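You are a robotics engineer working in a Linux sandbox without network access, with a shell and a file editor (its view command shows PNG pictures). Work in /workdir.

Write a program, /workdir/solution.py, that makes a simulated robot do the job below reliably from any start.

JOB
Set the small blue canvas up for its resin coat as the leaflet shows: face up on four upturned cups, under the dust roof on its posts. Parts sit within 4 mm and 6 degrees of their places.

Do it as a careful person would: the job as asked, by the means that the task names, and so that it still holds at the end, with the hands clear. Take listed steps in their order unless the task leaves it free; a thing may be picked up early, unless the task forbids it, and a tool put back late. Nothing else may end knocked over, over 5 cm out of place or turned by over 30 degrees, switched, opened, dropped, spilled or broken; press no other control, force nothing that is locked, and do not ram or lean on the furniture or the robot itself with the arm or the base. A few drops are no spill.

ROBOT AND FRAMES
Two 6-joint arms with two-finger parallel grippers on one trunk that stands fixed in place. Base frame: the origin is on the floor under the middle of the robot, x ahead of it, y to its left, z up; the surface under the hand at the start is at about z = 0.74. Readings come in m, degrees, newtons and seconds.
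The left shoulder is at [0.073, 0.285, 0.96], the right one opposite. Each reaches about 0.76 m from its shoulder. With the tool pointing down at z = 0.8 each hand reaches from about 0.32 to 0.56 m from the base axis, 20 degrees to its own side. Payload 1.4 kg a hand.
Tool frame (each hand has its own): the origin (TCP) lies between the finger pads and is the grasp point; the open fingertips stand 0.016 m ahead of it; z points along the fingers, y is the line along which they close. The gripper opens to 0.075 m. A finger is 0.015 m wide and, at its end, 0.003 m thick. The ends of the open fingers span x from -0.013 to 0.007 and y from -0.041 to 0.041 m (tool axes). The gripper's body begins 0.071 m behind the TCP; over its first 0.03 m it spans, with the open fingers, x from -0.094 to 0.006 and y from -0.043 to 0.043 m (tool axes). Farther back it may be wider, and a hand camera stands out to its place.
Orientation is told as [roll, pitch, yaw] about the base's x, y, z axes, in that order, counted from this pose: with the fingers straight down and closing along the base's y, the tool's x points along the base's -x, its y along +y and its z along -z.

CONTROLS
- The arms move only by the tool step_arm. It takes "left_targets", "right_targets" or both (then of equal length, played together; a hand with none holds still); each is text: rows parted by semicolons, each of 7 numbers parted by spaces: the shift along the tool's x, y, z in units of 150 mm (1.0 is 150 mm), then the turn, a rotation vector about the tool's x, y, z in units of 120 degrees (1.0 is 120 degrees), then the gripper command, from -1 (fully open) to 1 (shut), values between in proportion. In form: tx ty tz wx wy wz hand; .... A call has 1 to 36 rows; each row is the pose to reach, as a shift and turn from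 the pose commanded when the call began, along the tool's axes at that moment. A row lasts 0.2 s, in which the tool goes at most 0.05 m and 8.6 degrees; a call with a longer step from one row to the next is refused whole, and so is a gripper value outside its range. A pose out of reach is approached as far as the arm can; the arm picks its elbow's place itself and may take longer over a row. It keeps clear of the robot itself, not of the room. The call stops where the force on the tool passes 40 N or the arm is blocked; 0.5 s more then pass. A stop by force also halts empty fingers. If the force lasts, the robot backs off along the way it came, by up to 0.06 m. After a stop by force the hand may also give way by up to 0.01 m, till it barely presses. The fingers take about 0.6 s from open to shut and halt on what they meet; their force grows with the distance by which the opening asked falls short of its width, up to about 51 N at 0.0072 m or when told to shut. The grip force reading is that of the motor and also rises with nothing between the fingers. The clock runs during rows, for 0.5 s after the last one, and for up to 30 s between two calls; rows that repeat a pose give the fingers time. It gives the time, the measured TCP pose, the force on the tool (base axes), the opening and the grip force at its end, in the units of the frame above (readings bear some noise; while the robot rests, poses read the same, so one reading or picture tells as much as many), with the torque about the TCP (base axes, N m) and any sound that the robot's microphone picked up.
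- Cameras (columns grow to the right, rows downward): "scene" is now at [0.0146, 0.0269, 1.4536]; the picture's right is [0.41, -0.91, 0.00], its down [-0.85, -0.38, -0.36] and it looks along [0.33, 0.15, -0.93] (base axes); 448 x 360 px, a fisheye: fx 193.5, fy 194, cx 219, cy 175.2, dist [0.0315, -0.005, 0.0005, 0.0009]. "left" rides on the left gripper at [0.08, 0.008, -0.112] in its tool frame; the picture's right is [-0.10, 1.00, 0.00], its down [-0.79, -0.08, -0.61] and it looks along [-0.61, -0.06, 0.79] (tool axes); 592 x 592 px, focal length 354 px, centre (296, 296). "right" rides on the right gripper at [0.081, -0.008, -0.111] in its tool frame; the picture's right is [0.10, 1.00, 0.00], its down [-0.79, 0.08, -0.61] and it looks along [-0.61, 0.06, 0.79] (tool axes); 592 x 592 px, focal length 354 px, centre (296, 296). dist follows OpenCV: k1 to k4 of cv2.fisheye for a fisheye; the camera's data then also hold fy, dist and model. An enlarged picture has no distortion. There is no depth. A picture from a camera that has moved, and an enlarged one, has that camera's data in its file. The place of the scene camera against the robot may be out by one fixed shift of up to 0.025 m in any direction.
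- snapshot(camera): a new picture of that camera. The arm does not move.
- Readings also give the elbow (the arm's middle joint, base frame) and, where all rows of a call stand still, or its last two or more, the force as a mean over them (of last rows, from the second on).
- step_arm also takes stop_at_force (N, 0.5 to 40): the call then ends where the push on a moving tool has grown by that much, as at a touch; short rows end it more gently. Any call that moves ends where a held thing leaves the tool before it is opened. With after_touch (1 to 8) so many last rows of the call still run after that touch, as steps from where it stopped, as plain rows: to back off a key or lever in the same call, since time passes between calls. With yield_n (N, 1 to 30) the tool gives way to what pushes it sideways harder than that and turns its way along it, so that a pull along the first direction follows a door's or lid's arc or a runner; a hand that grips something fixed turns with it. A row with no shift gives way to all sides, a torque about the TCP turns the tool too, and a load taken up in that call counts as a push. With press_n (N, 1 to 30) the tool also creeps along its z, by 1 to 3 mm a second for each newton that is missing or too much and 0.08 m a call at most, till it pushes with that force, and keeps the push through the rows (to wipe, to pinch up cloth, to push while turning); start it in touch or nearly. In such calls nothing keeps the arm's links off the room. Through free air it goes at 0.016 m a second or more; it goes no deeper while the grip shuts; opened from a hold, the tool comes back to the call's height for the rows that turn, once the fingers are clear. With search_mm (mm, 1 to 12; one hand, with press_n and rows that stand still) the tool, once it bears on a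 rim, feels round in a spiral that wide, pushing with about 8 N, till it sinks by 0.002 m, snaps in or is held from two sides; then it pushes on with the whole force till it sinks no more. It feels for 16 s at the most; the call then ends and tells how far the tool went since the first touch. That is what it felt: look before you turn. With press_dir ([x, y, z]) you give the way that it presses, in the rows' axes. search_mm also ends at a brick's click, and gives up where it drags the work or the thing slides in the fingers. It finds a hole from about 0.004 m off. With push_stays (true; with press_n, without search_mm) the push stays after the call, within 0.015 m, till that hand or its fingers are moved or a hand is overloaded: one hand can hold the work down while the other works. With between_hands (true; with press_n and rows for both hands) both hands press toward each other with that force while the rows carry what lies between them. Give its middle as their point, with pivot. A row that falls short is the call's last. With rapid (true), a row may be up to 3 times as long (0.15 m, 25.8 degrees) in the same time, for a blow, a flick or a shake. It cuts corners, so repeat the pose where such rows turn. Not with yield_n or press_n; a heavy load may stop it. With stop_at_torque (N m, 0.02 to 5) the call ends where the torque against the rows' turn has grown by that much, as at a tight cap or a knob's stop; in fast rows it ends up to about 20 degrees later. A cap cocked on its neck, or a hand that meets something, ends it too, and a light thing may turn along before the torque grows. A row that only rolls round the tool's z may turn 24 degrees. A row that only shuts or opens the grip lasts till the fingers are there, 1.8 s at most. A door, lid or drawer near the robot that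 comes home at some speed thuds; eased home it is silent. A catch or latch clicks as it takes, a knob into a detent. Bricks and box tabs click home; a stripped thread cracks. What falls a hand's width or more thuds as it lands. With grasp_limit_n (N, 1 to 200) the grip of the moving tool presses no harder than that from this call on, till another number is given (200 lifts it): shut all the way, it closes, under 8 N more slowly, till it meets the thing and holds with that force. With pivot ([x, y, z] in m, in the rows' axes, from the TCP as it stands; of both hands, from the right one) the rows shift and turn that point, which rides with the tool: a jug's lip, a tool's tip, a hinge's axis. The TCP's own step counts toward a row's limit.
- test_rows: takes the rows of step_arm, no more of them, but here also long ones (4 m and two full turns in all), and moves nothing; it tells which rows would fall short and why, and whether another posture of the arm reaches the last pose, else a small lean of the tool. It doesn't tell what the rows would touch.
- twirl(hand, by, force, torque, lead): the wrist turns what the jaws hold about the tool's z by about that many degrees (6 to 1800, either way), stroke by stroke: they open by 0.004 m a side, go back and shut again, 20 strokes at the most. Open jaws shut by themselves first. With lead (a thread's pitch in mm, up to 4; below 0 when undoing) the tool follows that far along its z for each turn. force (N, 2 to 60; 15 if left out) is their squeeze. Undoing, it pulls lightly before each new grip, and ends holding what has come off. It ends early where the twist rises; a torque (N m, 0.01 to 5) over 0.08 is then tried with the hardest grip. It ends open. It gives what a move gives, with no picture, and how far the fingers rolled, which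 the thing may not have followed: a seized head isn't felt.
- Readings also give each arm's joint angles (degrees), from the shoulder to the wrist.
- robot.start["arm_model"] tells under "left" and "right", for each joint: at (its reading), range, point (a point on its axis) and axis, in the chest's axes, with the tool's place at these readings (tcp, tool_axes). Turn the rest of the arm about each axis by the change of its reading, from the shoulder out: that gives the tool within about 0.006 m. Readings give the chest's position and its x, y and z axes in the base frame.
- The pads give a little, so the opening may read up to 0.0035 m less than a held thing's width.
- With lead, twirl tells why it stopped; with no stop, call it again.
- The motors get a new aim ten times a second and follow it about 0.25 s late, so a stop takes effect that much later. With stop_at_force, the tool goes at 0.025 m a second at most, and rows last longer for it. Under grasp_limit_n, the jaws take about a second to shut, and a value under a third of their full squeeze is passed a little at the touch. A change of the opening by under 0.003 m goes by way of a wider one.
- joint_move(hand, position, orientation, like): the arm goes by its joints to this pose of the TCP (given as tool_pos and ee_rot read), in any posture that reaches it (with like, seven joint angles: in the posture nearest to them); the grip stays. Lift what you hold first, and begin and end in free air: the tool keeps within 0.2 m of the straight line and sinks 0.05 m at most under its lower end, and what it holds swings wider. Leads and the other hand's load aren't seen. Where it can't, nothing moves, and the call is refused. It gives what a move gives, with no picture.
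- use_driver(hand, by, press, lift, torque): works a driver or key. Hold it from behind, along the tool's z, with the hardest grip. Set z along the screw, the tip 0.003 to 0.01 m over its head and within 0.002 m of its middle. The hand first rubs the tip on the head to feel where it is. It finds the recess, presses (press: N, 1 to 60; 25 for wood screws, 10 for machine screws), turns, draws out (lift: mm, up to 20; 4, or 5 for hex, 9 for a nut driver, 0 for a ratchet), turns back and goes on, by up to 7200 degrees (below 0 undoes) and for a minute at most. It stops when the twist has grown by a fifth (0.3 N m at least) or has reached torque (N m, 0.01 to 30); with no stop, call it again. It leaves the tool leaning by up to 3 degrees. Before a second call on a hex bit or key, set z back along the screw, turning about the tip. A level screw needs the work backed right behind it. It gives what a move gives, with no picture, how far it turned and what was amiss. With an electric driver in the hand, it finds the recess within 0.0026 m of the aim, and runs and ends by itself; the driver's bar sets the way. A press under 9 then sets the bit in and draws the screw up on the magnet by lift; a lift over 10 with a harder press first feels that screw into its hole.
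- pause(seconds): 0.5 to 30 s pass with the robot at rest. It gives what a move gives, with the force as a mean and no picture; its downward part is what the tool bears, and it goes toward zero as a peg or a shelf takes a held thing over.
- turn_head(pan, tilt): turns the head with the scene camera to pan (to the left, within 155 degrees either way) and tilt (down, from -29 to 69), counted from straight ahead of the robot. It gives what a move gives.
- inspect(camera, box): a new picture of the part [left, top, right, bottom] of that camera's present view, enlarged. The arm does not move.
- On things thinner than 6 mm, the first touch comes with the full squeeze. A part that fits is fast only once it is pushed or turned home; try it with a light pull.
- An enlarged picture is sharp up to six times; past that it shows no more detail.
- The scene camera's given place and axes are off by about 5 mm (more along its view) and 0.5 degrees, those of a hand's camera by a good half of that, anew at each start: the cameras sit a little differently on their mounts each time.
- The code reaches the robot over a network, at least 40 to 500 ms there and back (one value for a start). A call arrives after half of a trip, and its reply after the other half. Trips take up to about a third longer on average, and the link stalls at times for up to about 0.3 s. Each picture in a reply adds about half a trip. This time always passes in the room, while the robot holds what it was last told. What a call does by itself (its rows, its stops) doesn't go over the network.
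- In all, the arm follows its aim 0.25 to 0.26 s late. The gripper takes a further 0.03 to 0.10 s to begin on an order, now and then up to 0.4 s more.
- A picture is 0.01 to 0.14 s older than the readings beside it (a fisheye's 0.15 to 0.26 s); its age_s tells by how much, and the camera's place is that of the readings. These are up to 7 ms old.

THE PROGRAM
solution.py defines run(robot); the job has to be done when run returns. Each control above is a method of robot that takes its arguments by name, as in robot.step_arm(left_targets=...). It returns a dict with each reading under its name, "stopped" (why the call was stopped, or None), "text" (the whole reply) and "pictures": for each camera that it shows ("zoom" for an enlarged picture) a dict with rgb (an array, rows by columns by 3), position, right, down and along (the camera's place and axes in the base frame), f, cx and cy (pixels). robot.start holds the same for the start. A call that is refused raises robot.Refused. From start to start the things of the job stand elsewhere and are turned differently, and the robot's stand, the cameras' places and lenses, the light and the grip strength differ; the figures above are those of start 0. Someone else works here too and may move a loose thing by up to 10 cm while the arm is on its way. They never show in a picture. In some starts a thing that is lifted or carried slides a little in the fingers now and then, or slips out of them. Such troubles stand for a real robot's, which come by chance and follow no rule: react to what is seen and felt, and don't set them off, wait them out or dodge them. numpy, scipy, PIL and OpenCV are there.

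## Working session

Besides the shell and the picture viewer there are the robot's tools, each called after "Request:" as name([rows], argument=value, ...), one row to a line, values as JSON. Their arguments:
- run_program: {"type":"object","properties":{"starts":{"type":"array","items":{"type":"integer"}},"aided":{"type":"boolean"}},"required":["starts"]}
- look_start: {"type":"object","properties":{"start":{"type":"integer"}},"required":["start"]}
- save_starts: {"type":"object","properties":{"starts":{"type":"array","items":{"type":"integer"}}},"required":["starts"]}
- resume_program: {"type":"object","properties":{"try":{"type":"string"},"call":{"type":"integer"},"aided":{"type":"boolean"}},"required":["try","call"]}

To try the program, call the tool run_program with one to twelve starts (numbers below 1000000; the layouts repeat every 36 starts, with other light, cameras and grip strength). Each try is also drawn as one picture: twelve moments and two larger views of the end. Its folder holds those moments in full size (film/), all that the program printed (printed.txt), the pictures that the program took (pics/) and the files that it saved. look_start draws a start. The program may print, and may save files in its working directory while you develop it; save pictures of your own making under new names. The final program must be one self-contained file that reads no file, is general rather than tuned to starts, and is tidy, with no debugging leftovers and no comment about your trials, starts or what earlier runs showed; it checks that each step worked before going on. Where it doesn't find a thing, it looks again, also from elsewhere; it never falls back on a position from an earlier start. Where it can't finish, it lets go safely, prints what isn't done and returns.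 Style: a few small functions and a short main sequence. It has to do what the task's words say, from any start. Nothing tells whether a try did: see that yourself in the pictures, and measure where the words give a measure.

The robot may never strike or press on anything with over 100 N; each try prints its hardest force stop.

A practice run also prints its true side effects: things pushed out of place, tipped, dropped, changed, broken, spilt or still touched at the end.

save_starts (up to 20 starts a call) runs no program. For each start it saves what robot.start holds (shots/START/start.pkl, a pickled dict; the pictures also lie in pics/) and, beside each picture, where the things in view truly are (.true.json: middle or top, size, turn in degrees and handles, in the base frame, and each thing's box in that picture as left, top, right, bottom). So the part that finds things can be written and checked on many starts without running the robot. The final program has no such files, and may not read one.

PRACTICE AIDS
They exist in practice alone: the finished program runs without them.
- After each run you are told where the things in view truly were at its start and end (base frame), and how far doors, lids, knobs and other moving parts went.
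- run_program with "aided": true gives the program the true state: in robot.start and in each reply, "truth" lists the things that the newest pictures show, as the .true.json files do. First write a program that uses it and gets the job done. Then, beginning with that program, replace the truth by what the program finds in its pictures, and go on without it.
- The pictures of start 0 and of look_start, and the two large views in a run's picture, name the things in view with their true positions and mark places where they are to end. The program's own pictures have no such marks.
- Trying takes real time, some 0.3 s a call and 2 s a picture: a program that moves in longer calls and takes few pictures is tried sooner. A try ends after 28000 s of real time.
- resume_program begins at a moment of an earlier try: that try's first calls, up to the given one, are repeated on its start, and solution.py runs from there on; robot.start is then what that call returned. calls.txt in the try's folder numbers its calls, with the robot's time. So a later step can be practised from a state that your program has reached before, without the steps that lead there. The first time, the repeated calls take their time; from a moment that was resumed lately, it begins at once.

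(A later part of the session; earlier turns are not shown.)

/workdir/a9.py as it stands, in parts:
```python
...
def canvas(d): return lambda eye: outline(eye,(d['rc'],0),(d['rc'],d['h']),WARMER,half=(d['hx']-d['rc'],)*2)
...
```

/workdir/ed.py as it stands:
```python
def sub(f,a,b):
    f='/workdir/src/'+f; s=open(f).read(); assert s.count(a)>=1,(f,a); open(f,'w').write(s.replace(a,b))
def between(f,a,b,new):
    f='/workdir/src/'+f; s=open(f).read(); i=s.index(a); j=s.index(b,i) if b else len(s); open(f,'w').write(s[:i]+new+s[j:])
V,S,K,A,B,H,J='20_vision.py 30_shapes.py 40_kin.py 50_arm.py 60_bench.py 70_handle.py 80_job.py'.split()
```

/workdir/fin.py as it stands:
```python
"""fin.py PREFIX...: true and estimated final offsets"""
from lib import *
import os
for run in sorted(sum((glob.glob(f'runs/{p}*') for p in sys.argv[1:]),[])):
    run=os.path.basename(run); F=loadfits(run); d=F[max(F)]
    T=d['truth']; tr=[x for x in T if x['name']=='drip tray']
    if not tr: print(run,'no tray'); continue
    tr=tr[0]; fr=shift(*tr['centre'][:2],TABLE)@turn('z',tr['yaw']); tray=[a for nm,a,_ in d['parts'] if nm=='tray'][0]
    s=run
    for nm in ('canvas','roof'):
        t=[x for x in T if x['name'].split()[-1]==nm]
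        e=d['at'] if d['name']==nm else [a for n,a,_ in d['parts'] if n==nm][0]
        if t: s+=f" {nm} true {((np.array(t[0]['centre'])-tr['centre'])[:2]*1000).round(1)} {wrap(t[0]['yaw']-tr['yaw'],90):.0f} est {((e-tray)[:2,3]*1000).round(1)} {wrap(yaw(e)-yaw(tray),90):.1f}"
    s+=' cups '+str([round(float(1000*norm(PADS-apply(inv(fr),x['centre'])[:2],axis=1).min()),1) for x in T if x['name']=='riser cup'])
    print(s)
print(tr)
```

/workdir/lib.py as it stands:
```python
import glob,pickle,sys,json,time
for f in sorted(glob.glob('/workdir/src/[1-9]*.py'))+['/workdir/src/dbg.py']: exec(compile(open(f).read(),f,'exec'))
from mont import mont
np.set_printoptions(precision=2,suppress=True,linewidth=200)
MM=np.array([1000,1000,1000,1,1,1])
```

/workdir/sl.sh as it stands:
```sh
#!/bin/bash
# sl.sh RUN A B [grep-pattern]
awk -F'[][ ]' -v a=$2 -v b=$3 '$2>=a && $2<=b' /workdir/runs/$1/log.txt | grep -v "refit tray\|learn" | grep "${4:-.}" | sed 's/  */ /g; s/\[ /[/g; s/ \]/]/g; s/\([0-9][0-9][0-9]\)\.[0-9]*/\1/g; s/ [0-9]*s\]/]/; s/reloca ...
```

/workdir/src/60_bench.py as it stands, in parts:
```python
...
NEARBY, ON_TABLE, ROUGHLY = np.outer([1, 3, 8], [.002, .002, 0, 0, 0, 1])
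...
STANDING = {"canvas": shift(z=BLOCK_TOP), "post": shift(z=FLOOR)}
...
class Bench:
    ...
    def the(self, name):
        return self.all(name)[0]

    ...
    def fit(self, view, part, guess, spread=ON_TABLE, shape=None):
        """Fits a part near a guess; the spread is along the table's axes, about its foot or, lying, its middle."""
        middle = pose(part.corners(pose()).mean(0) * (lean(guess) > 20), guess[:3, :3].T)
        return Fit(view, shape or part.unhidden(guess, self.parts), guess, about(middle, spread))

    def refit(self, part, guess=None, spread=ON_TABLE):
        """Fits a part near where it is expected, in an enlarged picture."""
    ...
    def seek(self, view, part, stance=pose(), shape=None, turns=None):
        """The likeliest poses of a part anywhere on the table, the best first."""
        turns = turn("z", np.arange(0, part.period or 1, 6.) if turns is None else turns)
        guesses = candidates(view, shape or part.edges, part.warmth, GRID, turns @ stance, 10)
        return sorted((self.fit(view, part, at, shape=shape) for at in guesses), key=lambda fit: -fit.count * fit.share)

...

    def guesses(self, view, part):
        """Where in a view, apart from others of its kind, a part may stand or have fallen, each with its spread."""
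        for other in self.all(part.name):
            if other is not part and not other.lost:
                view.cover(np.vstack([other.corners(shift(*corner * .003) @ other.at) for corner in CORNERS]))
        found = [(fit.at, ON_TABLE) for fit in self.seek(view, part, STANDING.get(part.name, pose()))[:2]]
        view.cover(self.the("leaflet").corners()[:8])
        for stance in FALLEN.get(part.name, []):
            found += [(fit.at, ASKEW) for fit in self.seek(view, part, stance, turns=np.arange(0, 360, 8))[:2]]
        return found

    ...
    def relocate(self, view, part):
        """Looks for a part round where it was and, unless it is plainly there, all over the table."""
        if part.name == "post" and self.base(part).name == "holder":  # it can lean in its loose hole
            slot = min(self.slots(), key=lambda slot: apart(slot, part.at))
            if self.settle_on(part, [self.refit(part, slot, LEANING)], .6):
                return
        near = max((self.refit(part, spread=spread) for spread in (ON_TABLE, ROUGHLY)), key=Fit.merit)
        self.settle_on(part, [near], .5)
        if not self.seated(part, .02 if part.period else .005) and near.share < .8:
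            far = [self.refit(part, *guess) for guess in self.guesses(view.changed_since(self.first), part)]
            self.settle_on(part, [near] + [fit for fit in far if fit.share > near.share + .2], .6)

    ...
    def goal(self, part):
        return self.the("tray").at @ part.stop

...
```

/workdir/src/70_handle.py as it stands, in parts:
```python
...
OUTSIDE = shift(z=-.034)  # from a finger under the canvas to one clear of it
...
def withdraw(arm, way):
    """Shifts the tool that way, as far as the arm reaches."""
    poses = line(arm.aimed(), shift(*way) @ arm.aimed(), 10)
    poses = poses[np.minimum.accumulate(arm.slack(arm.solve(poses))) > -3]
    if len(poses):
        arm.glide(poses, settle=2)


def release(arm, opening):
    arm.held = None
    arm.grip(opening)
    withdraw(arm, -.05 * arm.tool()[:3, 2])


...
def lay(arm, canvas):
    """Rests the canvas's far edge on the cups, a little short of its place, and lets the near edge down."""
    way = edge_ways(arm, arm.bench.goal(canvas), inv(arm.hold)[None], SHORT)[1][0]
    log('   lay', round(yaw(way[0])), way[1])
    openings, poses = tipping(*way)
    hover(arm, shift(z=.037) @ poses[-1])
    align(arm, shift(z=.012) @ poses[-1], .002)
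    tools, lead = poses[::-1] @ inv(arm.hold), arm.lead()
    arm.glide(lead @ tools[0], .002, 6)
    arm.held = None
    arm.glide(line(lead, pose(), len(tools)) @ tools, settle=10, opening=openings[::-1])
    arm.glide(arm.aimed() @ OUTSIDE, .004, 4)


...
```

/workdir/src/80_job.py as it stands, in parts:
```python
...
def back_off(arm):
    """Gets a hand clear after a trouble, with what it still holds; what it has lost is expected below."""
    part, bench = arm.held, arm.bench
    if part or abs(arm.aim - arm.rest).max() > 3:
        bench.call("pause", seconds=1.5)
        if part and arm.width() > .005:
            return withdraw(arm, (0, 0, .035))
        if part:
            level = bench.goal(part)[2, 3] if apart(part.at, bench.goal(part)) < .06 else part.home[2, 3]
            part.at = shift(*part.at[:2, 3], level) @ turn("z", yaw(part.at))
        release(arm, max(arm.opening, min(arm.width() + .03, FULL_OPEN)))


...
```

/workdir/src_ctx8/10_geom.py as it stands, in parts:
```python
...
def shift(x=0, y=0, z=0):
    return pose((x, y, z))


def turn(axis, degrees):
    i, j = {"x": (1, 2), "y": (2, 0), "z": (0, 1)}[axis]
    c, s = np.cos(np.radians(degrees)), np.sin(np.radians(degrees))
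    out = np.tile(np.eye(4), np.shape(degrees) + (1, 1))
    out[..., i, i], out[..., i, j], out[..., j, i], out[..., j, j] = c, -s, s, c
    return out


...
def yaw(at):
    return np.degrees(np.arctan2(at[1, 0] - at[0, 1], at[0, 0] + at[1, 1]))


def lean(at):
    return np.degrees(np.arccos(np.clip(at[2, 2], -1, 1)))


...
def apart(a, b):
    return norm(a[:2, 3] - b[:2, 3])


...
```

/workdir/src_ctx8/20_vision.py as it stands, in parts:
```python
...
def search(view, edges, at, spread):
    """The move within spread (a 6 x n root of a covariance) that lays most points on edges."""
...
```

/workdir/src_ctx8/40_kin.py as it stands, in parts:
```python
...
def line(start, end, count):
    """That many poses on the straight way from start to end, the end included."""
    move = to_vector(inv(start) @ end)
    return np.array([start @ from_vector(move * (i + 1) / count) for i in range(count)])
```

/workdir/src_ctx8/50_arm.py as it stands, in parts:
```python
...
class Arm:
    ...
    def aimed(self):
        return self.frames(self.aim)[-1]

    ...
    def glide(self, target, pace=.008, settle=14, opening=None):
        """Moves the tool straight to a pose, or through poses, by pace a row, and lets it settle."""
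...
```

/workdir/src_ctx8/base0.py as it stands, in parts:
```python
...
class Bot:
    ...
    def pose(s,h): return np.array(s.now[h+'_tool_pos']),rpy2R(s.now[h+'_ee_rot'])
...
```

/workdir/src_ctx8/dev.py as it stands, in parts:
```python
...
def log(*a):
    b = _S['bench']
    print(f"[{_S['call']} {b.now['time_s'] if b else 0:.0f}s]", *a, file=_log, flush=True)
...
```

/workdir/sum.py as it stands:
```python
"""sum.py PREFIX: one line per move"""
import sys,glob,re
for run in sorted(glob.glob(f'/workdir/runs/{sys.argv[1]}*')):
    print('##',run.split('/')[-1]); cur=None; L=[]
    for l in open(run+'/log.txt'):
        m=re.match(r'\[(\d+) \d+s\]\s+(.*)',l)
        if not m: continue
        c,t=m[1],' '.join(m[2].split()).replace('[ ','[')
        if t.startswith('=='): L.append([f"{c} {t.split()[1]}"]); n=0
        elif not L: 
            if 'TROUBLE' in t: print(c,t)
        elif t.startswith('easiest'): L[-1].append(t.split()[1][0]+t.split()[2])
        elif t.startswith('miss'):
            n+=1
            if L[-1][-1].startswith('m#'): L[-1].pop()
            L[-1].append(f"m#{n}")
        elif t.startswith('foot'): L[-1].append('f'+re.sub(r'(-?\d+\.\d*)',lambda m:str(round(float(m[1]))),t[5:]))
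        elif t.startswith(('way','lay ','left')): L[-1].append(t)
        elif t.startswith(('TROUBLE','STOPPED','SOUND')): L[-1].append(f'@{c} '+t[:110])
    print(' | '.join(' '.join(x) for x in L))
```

```bash
cd /workdir && python3 sum.py 042 | cut -c1-1100; python3 fin.py 042
```

```text
## 042_start38
40 cup r2.1 m#1 | 72 cup r1.2 m#1 | 100 cup r1.2 m#1 | 128 cup r0.7 m#1 | 156 canvas l7.3 way -3 8 slant 0 lay -93 18 m#2 | 185 canvas l0.9 left 5.5 5.0 left 1.1 -0.2 | 203 post r1.6 m#2 f[0 0 -6] f[0 0 -22] | 245 post l2.5 m#3 f[1 0 -5] f[1 0 -22] | 286 post r2.5 m#2 f[0 0 -7] f[0 0 -22 ] | 327 post r2.2 m#2 f[1 0 -6] f[1 0 -22 ] | 367 post r2.2 m#1 f[0 0 -5] f[0 0 -22] | 402 roof l1.7 m#3
## 042_start72
40 cup r1.5 m#2 | 75 cup r0.9 m#1 | 103 cup r0.8 m#1 | 131 cup r0.7 m#1 | 159 canvas l8.6 way -89 18 slant 5 lay -88 12 m#1 | 185 canvas l0.7 left 6.0 4.8 left 0.8 -0.4 | 203 canvas r18.5 left 5.6 3.0 left 3.2 2.4 left 1.2 1.0 left -0.2 -0.7 | 227 post r1.6 m#1 f[0 0 -8] f[0 0 -21] | 265 post l2.0 m#2 f[0 0 -8] f[0 0 -22] | 302 post r1.9 m#1 f[0 0 -7] f[0 0 -22] | 339 post r1.9 m#1 f[0 0 -6] f[0 0 -20 ] | 375 post r2.0 m#1 f[0 -1 -5] f[0 -1 -21] | 410 roof l1.7 m#3
## 042_start75
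40 cup r2.4 m#1 | 72 cup r1.7 m#1 | 100 cup r1.1 m#7 | 146 cup r0.8 m#1 | 174 canvas r11.0 way 2 22 slant 0 lay 8 18 m#3 | 206 canvas r0.2 left 6.2 5.6 left 0.7 0.6 | 224 post r1.6 m#1 f[-1 -1 -6] f[0 -1 -21 ] | 262 post l3.5 m#2 f[2 -1 -1] f[1 0 -13] f[2 -1 -20] | 301 post r3.2 m#1 f[0 0 -7] f[1 1 -22] | 338 post r2.4 m#3 f[0 0 -7 ] f[0 0 -20] | 382 post r3.0 m#3 f[0 0 -7] f[0 0 -21] | 425 roof l3.5 m#4
## 042_start79
40 cup r3.3 m#1 | 72 cup l1.4 m#1 | 101 cup r1.7 m#1 | 130 cup r1.1 m#1 | 159 canvas l13.6 way -75 14 slant 20 lay -1 22 m#1 @175 TROUBLE the left arm cannot reach there | 190 canvas l0.8 left 4.5 5.6 left -0.4 1.2 left -1.8 -0.6 | 211 canvas l2.8 left 4.6 1.9 left 2.9 2.0 left 0.7 2.0 left -1.1 1.9 left -3.9 -0.9 | 236 canvas l2.8 left 3.9 2.0 left 0.9 2.0 left 0.5 2.0 left -2.1 0.9 left -3.9 -0.9 | 261 canvas l2.8 left 3.1 2.0 left 1.8 2.0 left -0.3 2.0 left -1.4 1.6 left -4.3 -1.3 | 286 canvas l2.8 left 3.9 2.0 left 1.9 2.0 left 0.4 2.0 left -2.2 0.8 left -3.1 -0.1 | 310 canvas l2.8 left 4.2 2.0 left 2.8 2.0 left -0.0 2.0 left -1.0 2.0 left -4.3 -1.3 | 335 canvas l2.8 left 4.3 2.0 left 3.0 2.0 left -0.5 2.1 left -1.7 1.3 left -2.8 0.2 | 360 canvas l2.8 left 2.6 2.0 left 1.5 2.0 left -1.0 2.0 left -2.4 0.6 | 383 canvas l2.8 left 4.9 1.8 left 1.6 2.0 left 0.9 2.0 left -2.0 1.0 left -4.3 -1.3
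## 042_start81
40 cup l1.7 m#1 | 72 cup r1.4 @76 TROUBLE the cup is not where it was | 96 cup r1.4 m#2 | 127 cup l1.0 m#1 | 155 cup r0.8 m#1 | 183 canvas l8.7 way 1 10 slant -10 lay -88 18 m#7 | 227 canvas l0.9 left 4.9 3.3 left 1.9 -0.4 | 245 canvas r18.7 left 5.1 4.6 left 0.6 1.0 left -0.0 -0.3 | 267 post r1.5 m#1 f[0 0 -6] f[0 0 -21] | 305 post l1.9 m#5 f[1 0 -4 ] f[1 0 -22] | 354 post r2.7 m#2 f[0 0 -6] f[0 0 -22] | 395 post r2.5 m#2 f[0 0 -7] f[1 0 -22] | 437 post r2.4 m#2 f[0 0 -5] f[0 0 -22] | 478 roof l1.4 m#2
## 042_start88
30 cup r1.1 m#1 | 62 cup r0.9 m#1 | 90 cup r0.7 @94 TROUBLE the cup is not where it was | 114 cup r0.9 m#1 | 142 cup r0.7 m#1 | 170 canvas r13.9 way -10 10 slant 20 lay -2 26 m#2 | 199 post r2.7 m#1 f[4 -1 -1] @217 TROUBLE a post does not enter its socket | 219 post m#1 f[0 0 -9] f[1 0 -20 ] | 250 post r3.0 m#2 f[4 -1 0] @272 TROUBLE a post does not enter its socket | 274 post m#1 f[1 0 -6] f[1 0 -22 ] | 304 post r3.5 m#1 f[0 0 -7] f[1 0 -21] | 340 post r4.4 m#1 f[0 0 -6] f[1 0 -22] | 375 roof r1.5 m#2
## 042_start94
40 cup r1.7 m#1 | 72 cup r1.3 m#2 | 103 cup r0.8 m#1 | 131 cup r0.7 m#1 @145 TROUBLE the cup has slid in the fingers | 147 cup @151 TROUBLE the cup has slid in the fingers | 162 cup m#1 | 183 canvas l11.5 way -85 20 slant 10 lay 2 14 m#2 | 213 canvas r0.2 left 6.8 6.5 left 0.5 -0.5 | 231 post r4.4 m#1 f[1 0 -5 ] f[2 1 -21] | 269 post r2.7 m#2 f[0 0 -7] f[1 0 -21] | 310 post r2.7 m#1 f[0 0 -6] f[0 -1 -21] | 346 post r3.4 m#1 f[-1 0 -6 ] f[0 0 -21] | 381 roof r3.7 m#4 | 416 roof r1.9 m#3 | 448 roof r1.9 m#3
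## 042_start95
40 cup r2.5 m#1 | 72 cup r1.5 m#1 | 100 cup l1.1 m#1 | 128 cup r0.8 m#1 | 156 canvas r7.7 way 0 18 slant -10 lay -5 12 m#1 | 182 canvas l0.3 left 6.8 6.3 left 0.9 0.4 | 200 post r1.8 m#3 f[0 0 -6] f[0 0 -22] | 246 post l3.1 m#3 f[1 0 -5] f[1 0 -20] | 287 post r2.6 m#3 f[0 0 -5] f[0 0 -21 ] | 332 post r2.8 m#2 f[0 0 -7] f[1 0 -22] | 372 post r3.4 m#1 f[0 0 -7] f[0 1 -22] | 407 roof l2.5 m#2
042_start38 canvas true [-1.  1.] 0 est [-0.7  0.7] 0.2 roof true [0. 3.] -1 est [0.7 2.6] -0.2 cups [0.9, 1.4, 0.6]
042_start72 canvas true [1. 0.] -1 est [-0.1 -0.1] -1.3 roof true [1. 0.] 1 est [0.7 0.3] 0.1 cups [2.1, 0.2, 1.1]
042_start75 canvas true [ 1. -2.] 1 est [ 1.  -0.9] 1.2 roof true [ 1. -1.] 0 est [ 1.5 -0.6] 0.1 cups [0.7, 0.8, 0.7]
042_start79 canvas true [-7. -2.] 0 est [2.5 1.2] 0.3 roof true [ -5. 258.] 6 est [ -5.1 257.9] 6.5 cups [1.4, 2.1, 0.9, 0.9]
042_start81 canvas true [1. 0.] 1 est [0.1 0.1] 0.4 roof true [0. 0.] 0 est [-0.4  0.2] 0.2 cups [1.4, 1.5, 1.8]
042_start88 canvas true [ 0. -1.] -1 est [-0.9 -1.3] -0.9 roof true [0. 1.] 0 est [1.1 1.1] 0.1 cups [1.3, 0.4, 0.4]
042_start94 canvas true [1. 1.] 0 est [-0.1  0.2] 0.5 roof true [3. 0.] 0 est [ 2.6 -0.4] -0.0 cups [1.7, 1.4, 1.7, 2.4]
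042_start95 canvas true [0. 2.] 0 est [-0.4  1.9] -0.1 roof true [1. 0.] 1 est [ 0.8 -0.1] 0.2 cups [1.3, 0.9, 2.6]
{'name': 'drip tray', 'centre': [0.48, -0.01, 0.753], 'size': [0.25, 0.21, 0.026], 'yaw': -95.0, 'tilt': 0, 'foot_top_z': [0.74, 0.766]}
```

```bash
cd /workdir && ./sl.sh 042_start79 168 236 | grep -v "park" | cut -c1-200; ./sl.sh 042_start79 383 410 | grep -v "park" | cut -c1-200
```

```text
[168] step/glide l n11 [382 109 911] lag [-0.3 -1. -6.9] q [-58 25 120 11 66 -39] w 15.1 g 16.4 F [0.4, -0.3, -0.7]
[169] fit107 feel/register tray sh 0.95 n 189 [449 106 741] yaw 88.9 lean 0.7 d [1. -2.2 1.1] T [430, 93, 753] -91.0 0 E [0.9 -2.2 1.1]
[170] fit108 feel/from_head tray sh 0.89 n 54 [448 109 740] yaw 88.9 lean 0.0 d [-0.1 0. 0.] T [430, 93, 753] -91.0 0 E [-0.1 0. 0.]
[170] fit109 find_held/find_held canvas sh 0.77 n 127 [447 113 871] yaw 3.1 lean 24.8 d [2.4 4.1 -1.9] T [432, 98, 881] 3.0 24 E [-0. -1. -1.4]
[171] align/glide l n28 [379 113 866] lag [0.1 -0.1 -6.1] q [-59 31 130 -15 66 -47] w 15.1 g 16.2 F [0.6, -0.8, -0.9]
[172] fit110 feel/register tray sh 0.95 n 147 [448 110 739] yaw 89.0 lean 0.2 d [-0.5 1. -0.2] T [430, 93, 753] -91.0 0 E [-0.4 1.1 -0.2]
[173] fit111 feel/from_head tray sh 0.95 n 123 [448 109 740] yaw 88.9 lean 0.0 d [-0. 0.1 0.] T [430, 93, 753] -91.0 0 E [-0. 0.1 0.]
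[173] fit112 find_held/find_held canvas sh 0.64 n 117 [445 109 830] yaw -1.2 lean 21.9 d [2.6 4.1 -1.9] T [430, 94, 840] -2.0 21 E [0.4 -0.9 -1.4]
[173] miss [0.6 0.1 1.1] [-0.1 0.1 0.1]
[174] lay/glide l n13 [378 113 853] lag [-1.7 1.2 -6.] q [-59 33 130 -17 66 -47] w 15.1 g 16.2 F [0.0, -0.4, -2.5]
[175] lay/glide l n30 [379 113 812] lag [-0.5 1. -1.1] q [-59 42 130 -25 65 -47] w 75.0 g 0.1 F [-0.7, -0.9, 0.6]
[175] TROUBLE the left arm cannot reach there
[177] release/grip l n4 [379 113 812] lag [-0.4 1. -1.1] q [-59 42 130 -25 65 -47] w 75.0 g 0.0 F [-0.3, -0.6, 0.7]
[178] withdraw/glide l n8 [353 105 821] lag [0.7 0.5 -3.3] q [-63 39 129 -13 68 -37] w 75.0 g 0.2 F [0.3, -0.6, -1.2]
[185] fit115 attempt/update canvas sh 0.44 n 105 [441 104 816] yaw -0.5 lean 22.3 d [-1.7 -6. 0.] T [424, 96, 798] 0.0 0 E [2.5 -7.5 27.3]
[186] fit116 rr canvas sh 0.40 n 95 [438 102 816] yaw 6.4 lean 22.3 d [-5.3 -7.8 0.] T [424, 96, 798] 0.0 0 E [-1.2 -8.9 27.3]
[186] fit117 rr canvas sh 0.43 n 103 [416 99.7 827] yaw 6.6 lean 22.3 d [4.8 -2. 0.] T [424, 96, 798] 0.0 0 E [-23.3 -12. 38.3]
[187] fit118 rr canvas sh 0.42 n 102 [438 102 816] yaw 6.4 lean 22.3 d [-5. -7.7 0.] T [424, 96, 798] 0.0 0 E [-0.8 -8.9 27.3]
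[187] fit119 rr canvas sh 0.41 n 98 [415 99.6 828] yaw 6.5 lean 22.3 d [4.8 -2. 0.] T [424, 96, 798] 0.0 0 E [-23.9 -12. 38.6]
[188] fit120 rr canvas sh 0.56 n 122 [451 114 775] yaw 89.7 lean 0.0 d [0.2 0.7 0.] T [424, 96, 798] 0.0 0 E [9.1 3. -14.]
[188] fit121 rr canvas sh 0.55 n 122 [451 114 775] yaw 89.7 lean 0.0 d [1. 1. 0.] T [424, 96, 798] 0.0 0 E [9.1 3. -14.]
[189] fit122 rr canvas sh 0.47 n 114 [449 59.2 775] yaw -1.1 lean 0.0 d [-0.9 0.7 0.] T [424, 96, 798] 0.0 0 E [6.6 -52.7 -14.]
[189] fit123 rr canvas sh 0.12 n 28 [421 80.4 775] yaw -1.1 lean 0.0 d [-1.2 0.6 0.] T [424, 96, 798] 0.0 0 E [-21.2 -31.6 -14.]
[189] fit124 attempt/update post sh 0.85 n 95 [601 -290 744] yaw 104 lean 0.2 d [5.3 -2.5 0.] 
[190] fit125 rr post sh 0.96 n 108 [596 -288 744] yaw 104 lean 0.1 d [0.2 0.2 0.] T [576, -304, 804] -76.0 0 E [1.4 -0.2 -0.]
[190] == canvas [451 114 775] yaw -0.3 lean 0.0 -> [448 109 789] yaw 88.9 lean 0.0
[190] easiest left 0.8
[190] push [-0. -1. 0.] 15 tool z [-0. -0.3 -1.] x [-0. -1. 0.3]
[191] nudge/travel l n16 [446 210 849] lag [-4.1 1. 2.2] q [-3 33 97 55 -14 91] w 75.0 g 0.0 F [-3.4, 1.0, 0.2]
[192] fit126 nudge/register tray sh 0.98 n 197 [447 106 740] yaw 88.8 lean 0.4 d [-1. -2.1 0.3] T [430, 93, 753] -91.0 0 E [-0.9 -2. 0.3]
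[193] nudge/glide l n16 [450 210 811] lag [-0.5 0.6 -1.] q [-4 38 99 47 -14 92] w 75.0 g 0.0 F [-1.8, -0.4, 0.3]
[194] step/glide l n17 [449 199 811] lag [-0.9 -0.4 -0.9] q [-5 38 99 47 -14 93] w 75.0 g 0.1 F [-1.2, 0.2, 0.1]
[195] fit127 nudge/refit canvas sh 0.48 n 103 [452 115 775] yaw -0.3 lean 0.0 d [0.1 2.6 0.] T [424, 96, 798] 0.0 0 E [9.2 3. -14.]
[195] fit128 nudge/refit canvas sh 0.51 n 104 [452 115 775] yaw -0.3 lean 0.0 d [1. 1. 0.] T [424, 96, 798] 0.0 0 E [9.1 3. -14.]
[195] left 4.5 5.6
[196] step/glide l n14 [449 194 810] lag [-1.1 0.2 -1.8] q [-6 38 99 47 -14 94] w 75.0 g 0.0 F [-2.4, 0.5, -0.6]
[197] fit129 nudge/refit canvas sh 0.44 n 96 [451 110 775] yaw -0.8 lean 0.0 d [-0.3 3. 0.] T [423, 93, 798] -1.0 0 E [9.6 1.6 -14.]
[197] fit130 nudge/refit canvas sh 0.45 n 97 [451 110 775] yaw -0.8 lean 0.0 d [1. 0. 0.] T [423, 93, 798] -1.0 0 E [9.6 1.6 -14.]
[197] left -0.4 1.2
[198] step/glide l n11 [450 192 811] lag [-0. -0.1 -0.4] q [-6 38 99 47 -14 94] w 75.0 g 0.0 F [-1.8, 0.2, 0.6]
[199] fit131 nudge/refit canvas sh 0.46 n 104 [451 108 775] yaw -0.8 lean 0.0 d [-0.4 2.7 0.] T [423, 91, 798] -1.0 0 E [9.5 1.8 -14.]
[199] fit132 nudge/refit canvas sh 0.47 n 104 [451 108 775] yaw -0.9 lean 0.0 d [1. -0.9 0.] T [423, 91, 798] -1.0 0 E [9.5 1.8 -14.]
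[199] left -1.8 -0.6
[200] step/glide l n3 [451 197 811] lag [0.8 -2.7 -0.4] q [-6 38 99 47 -14 94] w 75.0 g 0.0 F [-0.9, 0.1, -0.3]
[201] withdraw/glide l n12 [451 201 840] lag [0.5 0.7 -1.8] q [-5 35 96 53 -14 93] w 75.0 g 0.0 F [4.0, 0.1, -0.7]
[209] fit135 rr canvas sh 0.49 n 118 [451 110 775] yaw -0.8 lean 0.0 d [0. 1.4 0.] T [423, 91, 798] -1.0 0 E [9.6 3.2 -14.]
[209] fit136 rr canvas sh 0.49 n 117 [451 110 775] yaw -0.8 lean 0.0 d [1. 1. 0.] T [423, 91, 798] -1.0 0 E [9.5 3.2 -14.]
[210] fit137 rr canvas sh 0.50 n 121 [451 110 775] yaw -0.8 lean 0.0 d [-0. 1.4 0.] T [423, 91, 798] -1.0 0 E [9.5 3.2 -14.]
[210] fit138 rr canvas sh 0.50 n 119 [451 110 775] yaw -0.8 lean 0.0 d [1. 1. 0.] T [423, 91, 798] -1.0 0 E [9.5 3.2 -14.]
[210] fit139 attempt/update post sh 0.89 n 100 [601 -290 744] yaw 104 lean 0.1 d [5.5 -2.5 0.] 
[211] fit140 rr post sh 0.96 n 107 [596 -288 744] yaw 104 lean 0.1 d [0.1 0.2 0.] T [576, -304, 804] -76.0 0 E [1.4 -0.1 -0.]
[211] == canvas [451 110 775] yaw -0.8 lean 0.0 -> [448 108 789] yaw 88.9 lean 0.0
[211] easiest left 2.8
[211] push [-1. 0. 0.] 11 tool z [0.4 -0. -0.9] x [-0.9 0. -0.4]
[212] nudge/travel l n20 [538 110 848] lag [-2.4 3.1 3.6] q [-25 49 67 46 11 21] w 75.0 g 0.0 F [-0.5, -0.1, -0.2]
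[213] fit141 nudge/register tray sh 0.66 n 86 [449 107 740] yaw 88.7 lean 0.4 d [0.4 -1.9 0.4] T [430, 93, 753] -91.0 0 E [0.4 -1.8 0.4]
[214] nudge/glide l n15 [540 107 809] lag [-0.2 0.1 -0.1] q [-26 52 70 39 11 21] w 75.0 g 0.1 F [-1.8, 0.6, 0.1]
[215] step/glide l n14 [534 107 807] lag [-0.4 0.3 -2.2] q [-26 51 72 38 11 22] w 75.0 g 0.1 F [-2.5, 1.0, -1.4]
[216] fit142 nudge/refit canvas sh 0.49 n 112 [451 110 775] yaw -0.8 lean 0.0 d [-1.2 -0. 0.] T [423, 91, 798] -1.0 0 E [9.4 3.2 -14.]
[216] fit143 nudge/refit canvas sh 0.49 n 111 [451 110 775] yaw -0.8 lean 0.0 d [1. 1. 0.] T [423, 91, 798] -1.0 0 E [9.4 3.2 -14.]
[216] left 4.6 1.9
[217] step/glide l n12 [532 107 808] lag [-0.3 0.4 -2.1] q [-26 50 73 38 11 22] w 75.0 g 0.0 F [-0.5, 1.3, -0.6]
[218] fit144 nudge/refit canvas sh 0.48 n 109 [451 110 775] yaw -0.8 lean 0.0 d [0.7 -0. 0.] T [423, 91, 798] -1.0 0 E [9.6 3.2 -14.]
[218] fit145 nudge/refit canvas sh 0.48 n 110 [451 110 775] yaw -0.8 lean 0.0 d [1. 1. 0.] T [423, 91, 798] -1.0 0 E [9.5 3.2 -14.]
[218] left 2.9 2.0
[219] step/glide l n12 [530 108 807] lag [-0.5 0.8 -2.2] q [-26 50 74 37 11 22] w 75.0 g 0.1 F [-1.4, 1.6, -0.3]
[220] fit146 nudge/refit canvas sh 0.48 n 106 [451 110 775] yaw -0.8 lean 0.0 d [2.9 -0.1 0.] T [423, 91, 798] -1.0 0 E [9.6 3.2 -14.]
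[220] fit147 nudge/refit canvas sh 0.47 n 105 [451 110 775] yaw -0.8 lean 0.0 d [1. 1. 0.] T [423, 91, 798] -1.0 0 E [9.5 3.2 -14.]
[220] left 0.7 2.0
[221] step/glide l n12 [528 107 808] lag [-0.3 -0.4 -1.3] q [-26 49 75 37 11 22] w 75.0 g 0.1 F [2.1, -0.2, 0.2]
[222] fit148 nudge/refit canvas sh 0.48 n 107 [451 110 775] yaw -0.8 lean 0.0 d [4.7 -0.1 0.] T [423, 91, 798] -1.0 0 E [9.6 3.2 -14.]
[222] fit149 nudge/refit canvas sh 0.48 n 106 [451 110 775] yaw -0.8 lean 0.0 d [1. 1. 0.] T [423, 91, 798] -1.0 0 E [9.6 3.2 -14.]
[222] left -1.1 1.9
[223] step/glide l n12 [526 107 807] lag [-1.1 0.4 -2.1] q [-26 49 76 37 11 22] w 75.0 g 0.0 F [0.7, -0.2, -0.7]
[224] fit150 nudge/refit canvas sh 0.43 n 94 [448 110 775] yaw -0.9 lean 0.0 d [4.6 -0.1 0.] T [423, 91, 798] -1.0 0 E [6.7 3.3 -14.]
[224] fit151 nudge/refit canvas sh 0.47 n 101 [451 110 775] yaw -0.8 lean 0.0 d [0.8 1. 0.] T [423, 91, 798] -1.0 0 E [9.5 3.2 -14.]
[224] left -3.9 -0.9
[225] step/glide l n3 [535 104 815] lag [0.6 -2.4 5.] q [-26 50 73 37 11 22] w 75.0 g 0.0 F [-5.0, 2.0, 0.2]
[226] withdraw/glide l n12 [534 108 836] lag [-0.5 1.3 -3.5] q [-26 49 69 44 11 22] w 75.0 g 0.1 F [7.3, -3.5, 1.0]
[234] fit154 rr canvas sh 0.49 n 118 [451 110 775] yaw -0.8 lean 0.0 d [0. 0. 0.] T [423, 91, 798] -1.0 0 E [9.5 3.2 -14.]
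[234] fit155 rr canvas sh 0.49 n 117 [451 110 775] yaw -0.8 lean 0.0 d [1. 1. 0.] T [423, 91, 798] -1.0 0 E [9.5 3.2 -14.]
[235] fit156 rr canvas sh 0.48 n 116 [451 110 775] yaw -0.8 lean 0.0 d [0. 0. 0.] T [423, 91, 798] -1.0 0 E [9.5 3.2 -14.]
[235] fit157 rr canvas sh 0.48 n 116 [451 110 775] yaw -0.8 lean 0.0 d [1. 1. 0.] T [423, 91, 798] -1.0 0 E [9.5 3.2 -14.]
[235] fit158 attempt/update post sh 0.87 n 97 [601 -290 744] yaw 104 lean 0.1 d [5.3 -2.4 0.] 
[236] fit159 rr post sh 0.97 n 109 [596 -288 744] yaw 104 lean 0.1 d [0.2 0.2 0.] T [576, -304, 804] -76.0 0 E [1.4 -0.1 -0.]
[236] == canvas [451 110 775] yaw -0.8 lean 0.0 -> [448 108 789] yaw 88.9 lean 0.0
[236] easiest left 2.8
[236] push [-1. 0. 0.] 11 tool z [0.4 -0. -0.9] x [-0.9 0. -0.4]
[383] fit269 rr post sh 0.97 n 109 [596 -288 744] yaw 104 lean 0.2 d [0.2 0.3 0.] T [576, -304, 804] -76.0 0 E [1.5 -0.1 -0.]
[383] == canvas [451 110 775] yaw -0.8 lean 0.0 -> [448 108 789] yaw 88.9 lean 0.0
[383] easiest left 2.8
[383] push [-1. 0. 0.] 11 tool z [0.4 -0. -0.9] x [-0.9 0. -0.4]
[384] nudge/travel l n20 [538 108 847] lag [-2.4 1.5 2.2] q [-25 49 66 47 11 21] w 75.0 g 0.0 F [-7.4, 4.2, -0.8]
[385] fit270 nudge/register tray sh 0.65 n 84 [449 107 740] yaw 88.8 lean 0.3 d [0.7 -1.7 0.1] T [430, 93, 753] -91.0 0 E [0.6 -1.7 0.1]
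[386] nudge/glide l n15 [538 107 807] lag [-2. 0.3 -3.] q [-26 52 70 39 11 21] w 75.0 g 0.0 F [-0.4, 0.6, -0.4]
[387] step/glide l n14 [534 107 807] lag [-0.1 -0.2 -2.1] q [-26 51 72 38 11 22] w 75.0 g 0.0 F [-0.8, 0.0, -0.4]
[388] fit271 nudge/refit canvas sh 0.49 n 112 [451 110 775] yaw -0.8 lean 0.0 d [-1.5 0. 0.] T [423, 91, 798] -1.0 0 E [9.4 3.2 -14.]
[388] fit272 nudge/refit canvas sh 0.49 n 112 [451 110 775] yaw -0.8 lean 0.0 d [1. 1. 0.] T [423, 91, 798] -1.0 0 E [9.4 3.2 -14.]
[388] left 4.9 1.8
[389] step/glide l n12 [531 107 806] lag [-1.5 -0. -4.1] q [-26 51 73 38 11 22] w 75.0 g 0.1 F [-0.6, 0.5, 0.4]
[390] fit273 nudge/refit canvas sh 0.48 n 106 [451 110 775] yaw -0.8 lean 0.0 d [1.9 -0. 0.] T [423, 91, 798] -1.0 0 E [9.6 3.2 -14.]
[390] fit274 nudge/refit canvas sh 0.48 n 107 [451 110 775] yaw -0.8 lean 0.0 d [1. 1. 0.] T [423, 91, 798] -1.0 0 E [9.5 3.2 -14.]
[390] left 1.6 2.0
[391] step/glide l n12 [530 107 807] lag [-0.2 0.2 -2.4] q [-26 50 74 37 12 22] w 75.0 g 0.1 F [1.0, -0.2, -0.2]
[392] fit275 nudge/refit canvas sh 0.48 n 108 [451 110 775] yaw -0.8 lean 0.0 d [2.6 -0. 0.] T [423, 91, 798] -1.0 0 E [9.5 3.2 -14.]
[392] fit276 nudge/refit canvas sh 0.48 n 107 [451 110 775] yaw -0.8 lean 0.0 d [1. 1. 0.] T [423, 91, 798] -1.0 0 E [9.5 3.2 -14.]
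[392] left 0.9 2.0
[393] step/glide l n12 [527 108 805] lag [-1.2 0.6 -4.2] q [-26 50 75 37 12 22] w 75.0 g 0.1 F [-2.1, 1.1, -0.3]
[394] fit277 nudge/refit canvas sh 0.47 n 102 [451 110 775] yaw -0.8 lean 0.0 d [5.6 -0.1 0.] T [423, 91, 798] -1.0 0 E [9.6 3.2 -14.]
[394] fit278 nudge/refit canvas sh 0.47 n 102 [451 110 775] yaw -0.8 lean 0.0 d [1. 1. 0.] T [423, 91, 798] -1.0 0 E [9.6 3.2 -14.]
[394] left -2.0 1.0
[395] step/glide l n11 [525 107 807] lag [-2.5 0.1 -2.4] q [-26 49 75 37 12 22] w 75.0 g 0.1 F [-1.3, 0.5, 0.9]
[396] fit279 nudge/refit canvas sh 0.46 n 98 [451 110 775] yaw -0.8 lean 0.0 d [7.8 -0.1 0.] T [423, 91, 798] -1.0 0 E [9.5 3.2 -14.]
[396] fit280 nudge/refit canvas sh 0.46 n 99 [451 110 775] yaw -0.8 lean 0.0 d [1. 1. 0.] T [423, 91, 798] -1.0 0 E [9.5 3.2 -14.]
[396] left -4.3 -1.3
[397] step/glide l n3 [536 104 814] lag [0.6 -3.1 4.4] q [-26 50 73 38 12 22] w 75.0 g 0.0 F [-4.6, 2.0, 0.8]
[398] withdraw/glide l n12 [536 106 836] lag [0.6 -0.6 -3.6] q [-26 50 68 44 12 22] w 75.0 g 0.0 F [1.6, -0.2, 1.1]
[406] fit283 rr canvas sh 0.49 n 117 [451 110 775] yaw -0.8 lean 0.0 d [0. 0. 0.] T [423, 91, 798] -1.0 0 E [9.6 3.2 -14.]
[406] fit284 rr canvas sh 0.49 n 118 [451 110 775] yaw -0.8 lean 0.0 d [1. 1. 0.] T [423, 91, 798] -1.0 0 E [9.5 3.2 -14.]
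[407] fit285 rr canvas sh 0.49 n 117 [451 110 775] yaw -0.8 lean 0.0 d [0. 0. 0.] T [423, 91, 798] -1.0 0 E [9.5 3.2 -14.]
[407] fit286 rr canvas sh 0.50 n 119 [451 110 775] yaw -0.8 lean 0.0 d [1. 1. 0.] T [423, 91, 798] -1.0 0 E [9.5 3.2 -14.]
[407] fit287 attempt/update post sh 0.88 n 98 [601 -290 744] yaw 104 lean 0.2 d [4.8 -2.2 0.] 
[408] fit288 rr post sh 0.99 n 111 [596 -288 744] yaw 104 lean 0.1 d [0.2 0.2 0.] T [576, -304, 804] -76.0 0 E [1.4 -0.1 -0.]
```

```bash
cd /workdir && python3 - <<'E'
import sys; sys.path.insert(0,'/workdir')
from ed import *
sub(B,'''    def guesses(self, view, part):''','''    def resting(self, part, at):
        """That pose set level: as high as the part's place if it is near that, else as high as it first stood."""
        place = part.home if part.place is None else self.the("tray").at @ part.place
        return shift(*at[:2, 3], (place if apart(at, place) < .06 else part.home)[2, 3]) @ turn("z", yaw(at))

    def guesses(self, view, part):''')
sub(B,'''        found = [(fit.at, ON_TABLE) for fit in self.seek(view, part, STANDING.get(part.name, pose()))[:2]]
''','''        upright = self.seek(view, part, STANDING.get(part.name, pose()))[:2]
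        found = [(self.resting(part, fit.at), ON_TABLE) for fit in upright]
''')
sub(B,'''        near = max((self.refit(part, spread''','''        if lean(part.at) < 45:
            part.at = self.resting(part, part.at)
        near = max((self.refit(part, spread''')
between(J,'''            level = bench.goal(part)[2, 3]''','''        release(arm, max(''','''            part.at = bench.resting(part, part.at)
''')
sub(H,'''    arm.held = None
    arm.glide(line(lead''','''    arm.held, canvas.at = None, way[0]
    arm.glide(line(lead''')
sub(H,'''    arm.glide(arm.aimed() @ OUTSIDE, .004, 4)''','''    withdraw(arm, arm.aimed()[:3, :3] @ OUTSIDE[:3, 3])''')
E
./sl.sh 042_start94 389 480 | grep "miss\|sunk\|rr roof\|==\|step/glide\|release\|rr tray" | cut -c1-170; grep "rr tray\|==" runs/042_start94/log.txt | cut -c1-100 | awk '{print $1,$3,$4,$5,$10,$11,$12,$13,$14,$15}' | head -40
```

```text
[390] step/glide r n11 [490 -91.2 953] lag [-9.3 -3.9 -17.8] q [21 17 98 24 13 13] w 29.0 g 54.2 F [-0.6, -1.4, -3.1]
[395] miss [-2.1 -0.6 1.8] [-0.4 0.8 -0.4]
[398] miss [-0.5 -1.7 -1.1] [-0.1 -0.2 0.3]
[401] miss [-1.6 1.8 0.2] [-0.2 0.3 -0.4]
[404] miss [0.6 0.8 0.5] [0.2 -0.9 0.3]
[405] step/glide r n12 [505 -87.1 890] lag [-10.2 -4.5 -15.5] q [21 22 107 6 13 14] w 29.0 g 54.4 F [-1.4, -0.6, -2.0]
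[405] sunk to [507 -81.2 848] yaw 93.4 lean 0.9
[406] release/grip r n4 [506 -86.6 891] lag [-9.5 -4. -14.3] q [21 22 107 6 13 14] w 60.3 g 0.0 F [0.0, -1.2, -0.5]
[415] fit293 rr roof sh 0.80 n 233 [509 -83.4 844] yaw 93.9 lean 0.0 d [3.5 -1.2 0.] T [508, -102, 870] -86.0 0 E [-0.5 -0.2 0.]
[416] fit294 rr roof sh 0.82 n 239 [509 -83.3 844] yaw 93.9 lean 0.0 d [3.7 -1.1 0.] T [508, -102, 870] -86.0 0 E [-0.3 -0.1 0.]
[416] == roof [509 -83.3 844] yaw 93.9 lean 0.0 -> [506 -82.2 844] yaw 93.7 lean 0.0
[423] step/glide r n22 [496 -87.9 937] lag [-7. -2.1 -14.2] q [25 29 79 43 -1 -2] w 29.2 g 53.7 F [3.8, 1.1, -2.4]
[425] step/glide r n11 [491 -88.6 946] lag [-6.9 -3.4 -13.2] q [25 28 79 45 -2 -3] w 29.2 g 53.8 F [1.0, -0.2, -2.8]
[430] miss [-4. -3.7 0.7] [-0.8 1.4 -1.1]
[433] miss [-0.4 1.1 -0.8] [-0.1 0. -0.1]
[436] miss [0.6 -0.5 0.9] [1.5 0.1 -0.1]
[437] step/glide r n12 [504 -72.7 897] lag [-8.6 -1.1 -10.2] q [25 29 90 27 -2 -4] w 29.2 g 53.8 F [-0.5, -0.1, -2.4]
[437] sunk to [507 -78.9 850] yaw 93.7 lean 2.3
[438] release/grip r n4 [504 -73.6 897] lag [-8.1 -2. -10.2] q [25 29 91 27 -2 -3] w 60.0 g 0.1 F [-0.4, -0.7, -1.0]
[447] fit317 rr roof sh 0.82 n 240 [509 -81.1 844] yaw 93.0 lean 0.0 d [3.6 1.1 0.] T [508, -100, 870] -87.0 0 E [-0.4 0.1 0.]
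[448] fit318 rr roof sh 0.83 n 242 [509 -81.1 844] yaw 93.1 lean 0.0 d [3.7 1.1 0.] T [508, -100, 870] -87.0 0 E [-0.3 0.1 0.]
[448] == roof [509 -81.1 844] yaw 93.1 lean 0.0 -> [506 -82.2 844] yaw 93.6 lean 0.0
[455] step/glide r n23 [495 -88.2 934] lag [-8.4 -4.7 -16.8] q [25 29 80 42 -2 -4] w 28.8 g 54.0 F [-0.6, 0.2, -3.3]
[457] step/glide r n11 [492 -87.9 949] lag [-6.9 -3.1 -14.] q [25 28 77 46 -2 -3] w 28.8 g 53.1 F [-1.4, -0.1, -2.8]
[462] miss [-4.9 0. 1.4] [-0.6 -0.5 -0.]
[465] miss [-0.3 -0.1 1.] [-0.3 0.4 -0.2]
[468] miss [-1.5 -0.3 1.5] [0. 0.3 -0.1]
[469] step/glide r n13 [503 -85.9 893] lag [-8.2 -4.7 -12.8] q [25 29 90 29 -1 -3] w 28.8 g 53.7 F [-3.4, -1.2, -4.0]
[469] sunk to [506 -83.4 847] yaw 93.8 lean 0.5
[470] release/grip r n4 [506 -83.9 895] lag [-5.6 -2.7 -11.6] q [25 29 90 28 -2 -3] w 60.1 g 0.1 F [1.8, -0.2, -0.5]
[479] fit341 rr roof sh 0.76 n 223 [508 -82.6 844] yaw 93.6 lean 0.0 d [2.5 -0.5 0.] T [507, -101, 870] -86.0 0 E [-0.5 -0.5 0.]
[480] fit342 rr roof sh 0.77 n 225 [508 -82.6 844] yaw 93.6 lean 0.0 d [2.6 -0.4 0.] T [507, -101, 870] -86.0 0 E [-0.4 -0.4 0.]
[40 == cup [ yaw -0.0 lean 0.0 -> [550.2
[72 == cup [ yaw -0.0 lean 0.0 -> [
[103 == cup [ yaw -0.0 lean 0.0 -> [451.5
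[131 == cup [ yaw -0.0 lean 0.0 -> [
[147 == cup [ 2.7 lean 9.7 -> [ 456.
[162 == cup [ -92.4 lean 1.1 -> [ 455.7
[183 == canvas [ yaw 5.2 lean 0.0 -> [503.9
[213 == canvas [492.4 93.1 lean 0.0 -> [506.4 -83.5
[231 == post [ yaw 87.3 lean 0.4 -> [584.6
[269 == post [ yaw 87.0 lean 0.4 -> [
[310 == post [ yaw 86.8 lean 0.4 -> [414.8
[346 == post [ yaw 87.2 lean 0.3 -> [
[381 == roof [469.4 93.8 lean 0.0 -> [506.1 -82.4
[416 == roof [509.8 93.9 lean 0.0 -> [506.1 -82.2
[448 == roof [509.8 93.1 lean 0.0 -> [506.1 -82.2
```

```bash
cd /workdir && python3 - <<'E'
import glob,re
for run in sorted(glob.glob('runs/04*')):
    L=[' '.join(l.split()).replace('[ ','[') for l in open(run+'/log.txt')]
    for i,l in enumerate(L):
        if 'sunk to' in l and any('roof' in x for x in L[i-4:i]):
            fs=[x for x in L[i-6:i] if ' roof ' in x and 'fit' in x]
            fin=[x for x in L[i:] if 'relocate' in x and ' roof ' in x][:1]
            lag=re.search(r'glide (.) .*lag (\[.*?\])',L[i-1])
            print(run[5:],lag[1],[ (re.search(r'sh (\S+)',x)[1],x.split(' E ')[-1]) for x in fs],'z',l.split()[6],'final',fin and re.search(r' d (\[.*?\])',fin[0])[1])
E
```

```text
040_start51 l [('0.86', '[-1.5 -0.8 1.9]'), ('0.73', '[-1.4 0.5 1.9]')] z 846.5] final [-1.1 -0.8 0. ]
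040_start53 l [('0.82', '[0.5 -1.4 0.8]'), ('0.71', '[-0.8 0.7 0.8]')] z 846.2] final [0.6 -2. 0. ]
040_start54 l [('0.84', '[1.9 -0.7 0.2]'), ('0.86', '[0.2 -0. 0.2]')] z 845.7] final [0.3 -1.1 0. ]
040_start55 l [('0.58', '[0.2 0.2 5.1]'), ('0.71', '[-3.7 2.1 5.1]')] z 850.2] final [4.7 -1.6 0. ]
040_start55 r [('0.76', '[0.9 1.6 2.3]'), ('0.81', '[-2.1 -0.1 2.3]')] z 847.2] final [1.5 2. 0. ]
040_start56 l [('0.74', '[0.8 -0.7 2.3]'), ('0.77', '[-0.8 1. 2.3]')] z 847.8] final [2. -0.4 0. ]
040_start77 l [('0.79', '[1.9 -0.8 2.5]'), ('0.76', '[-1.6 1. 2.5]')] z 848.7] final [2.5 -1. 0. ]
040_start80 l [('0.66', '[2.9 0.2 2.2]'), ('0.87', '[-1.5 1. 2.3]')] z 846.9] final [1. -1.1 0. ]
041_start37 r [('0.81', '[-0. 0.4 1.3]'), ('0.81', '[-0.6 0.4 1.3]')] z 846.9] final [-0. -1.2 0. ]
041_start40 l [('0.86', '[0.9 0.8 1.9]'), ('0.75', '[-1.2 1. 1.9]')] z 848.9] final [0.8 -0.4 0. ]
041_start47 l [('0.63', '[0.2 -1.5 0.3]'), ('0.86', '[-0.9 0.4 0.3]')] z 846.2] final [1.2 -0.3 0. ]
041_start48 l [('0.79', '[1.1 -1.7 1.2]'), ('0.68', '[0. 1.2 1.2]')] z 847.8] final [-0.4 -2.5 0. ]
041_start57 l [('0.77', '[0.7 0.4 1.4]'), ('0.79', '[-0.8 0.2 1.4]')] z 846.9] final [-0.2 -0.6 0. ]
041_start58 r [('0.68', '[-0.7 -0.1 2. ]'), ('0.81', '[-2.7 -0.3 2. ]')] z 848.5] final [2.2 0.5 0. ]
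041_start59 l [('0.65', '[0.3 -0.9 0.9]'), ('0.70', '[-1.2 0.9 0.9]')] z 847.7] final [0.5 -0.7 0. ]
042_start38 l [('0.86', '[1.8 -0.1 2.6]'), ('0.66', '[-0.8 -1.4 2.6]')] z 848.3] final [0.5 2.4 0. ]
042_start72 l [('0.78', '[0. 1.3 1.9]'), ('0.64', '[-1.6 0.7 1.9]')] z 845.8] final [0.3 -0.1 0. ]
042_start75 l [('0.69', '[2.7 2.4 0.6]'), ('0.74', '[-0.5 1.6 0.6]')] z 845.5] final [1.2 -1. 0. ]
042_start81 l [('0.82', '[0.2 0. 1.3]'), ('0.82', '[-0.6 0.2 1.3]')] z 846.9] final [-0.8 0. 0. ]
042_start88 r [('0.82', '[2.1 -0.2 1.6]'), ('0.82', '[-0.3 -0.3 1.6]')] z 845.7] final [1. 1. 0.]
042_start94 r [('0.62', '[0.8 -0.5 3.5]'), ('0.71', '[-2.5 2.2 3.5]')] z 848. final [3.5 -1.2 0. ]
042_start94 r [('0.69', '[0.9 11.1 5.9]'), ('0.62', '[-4.1 1.4 5.9]')] z 850.8] final [3.6 1.1 0. ]
042_start94 r [('0.80', '[0.2 0.5 2.5]'), ('0.70', '[-2.5 0.6 2.5]')] z 847.3] final [2.5 -0.5 0. ]
042_start95 l [('0.64', '[0.5 0.1 0.7]'), ('0.80', '[-1.2 0.8 0.7]')] z 848.1] final [0.6 -0.3 0. ]
```

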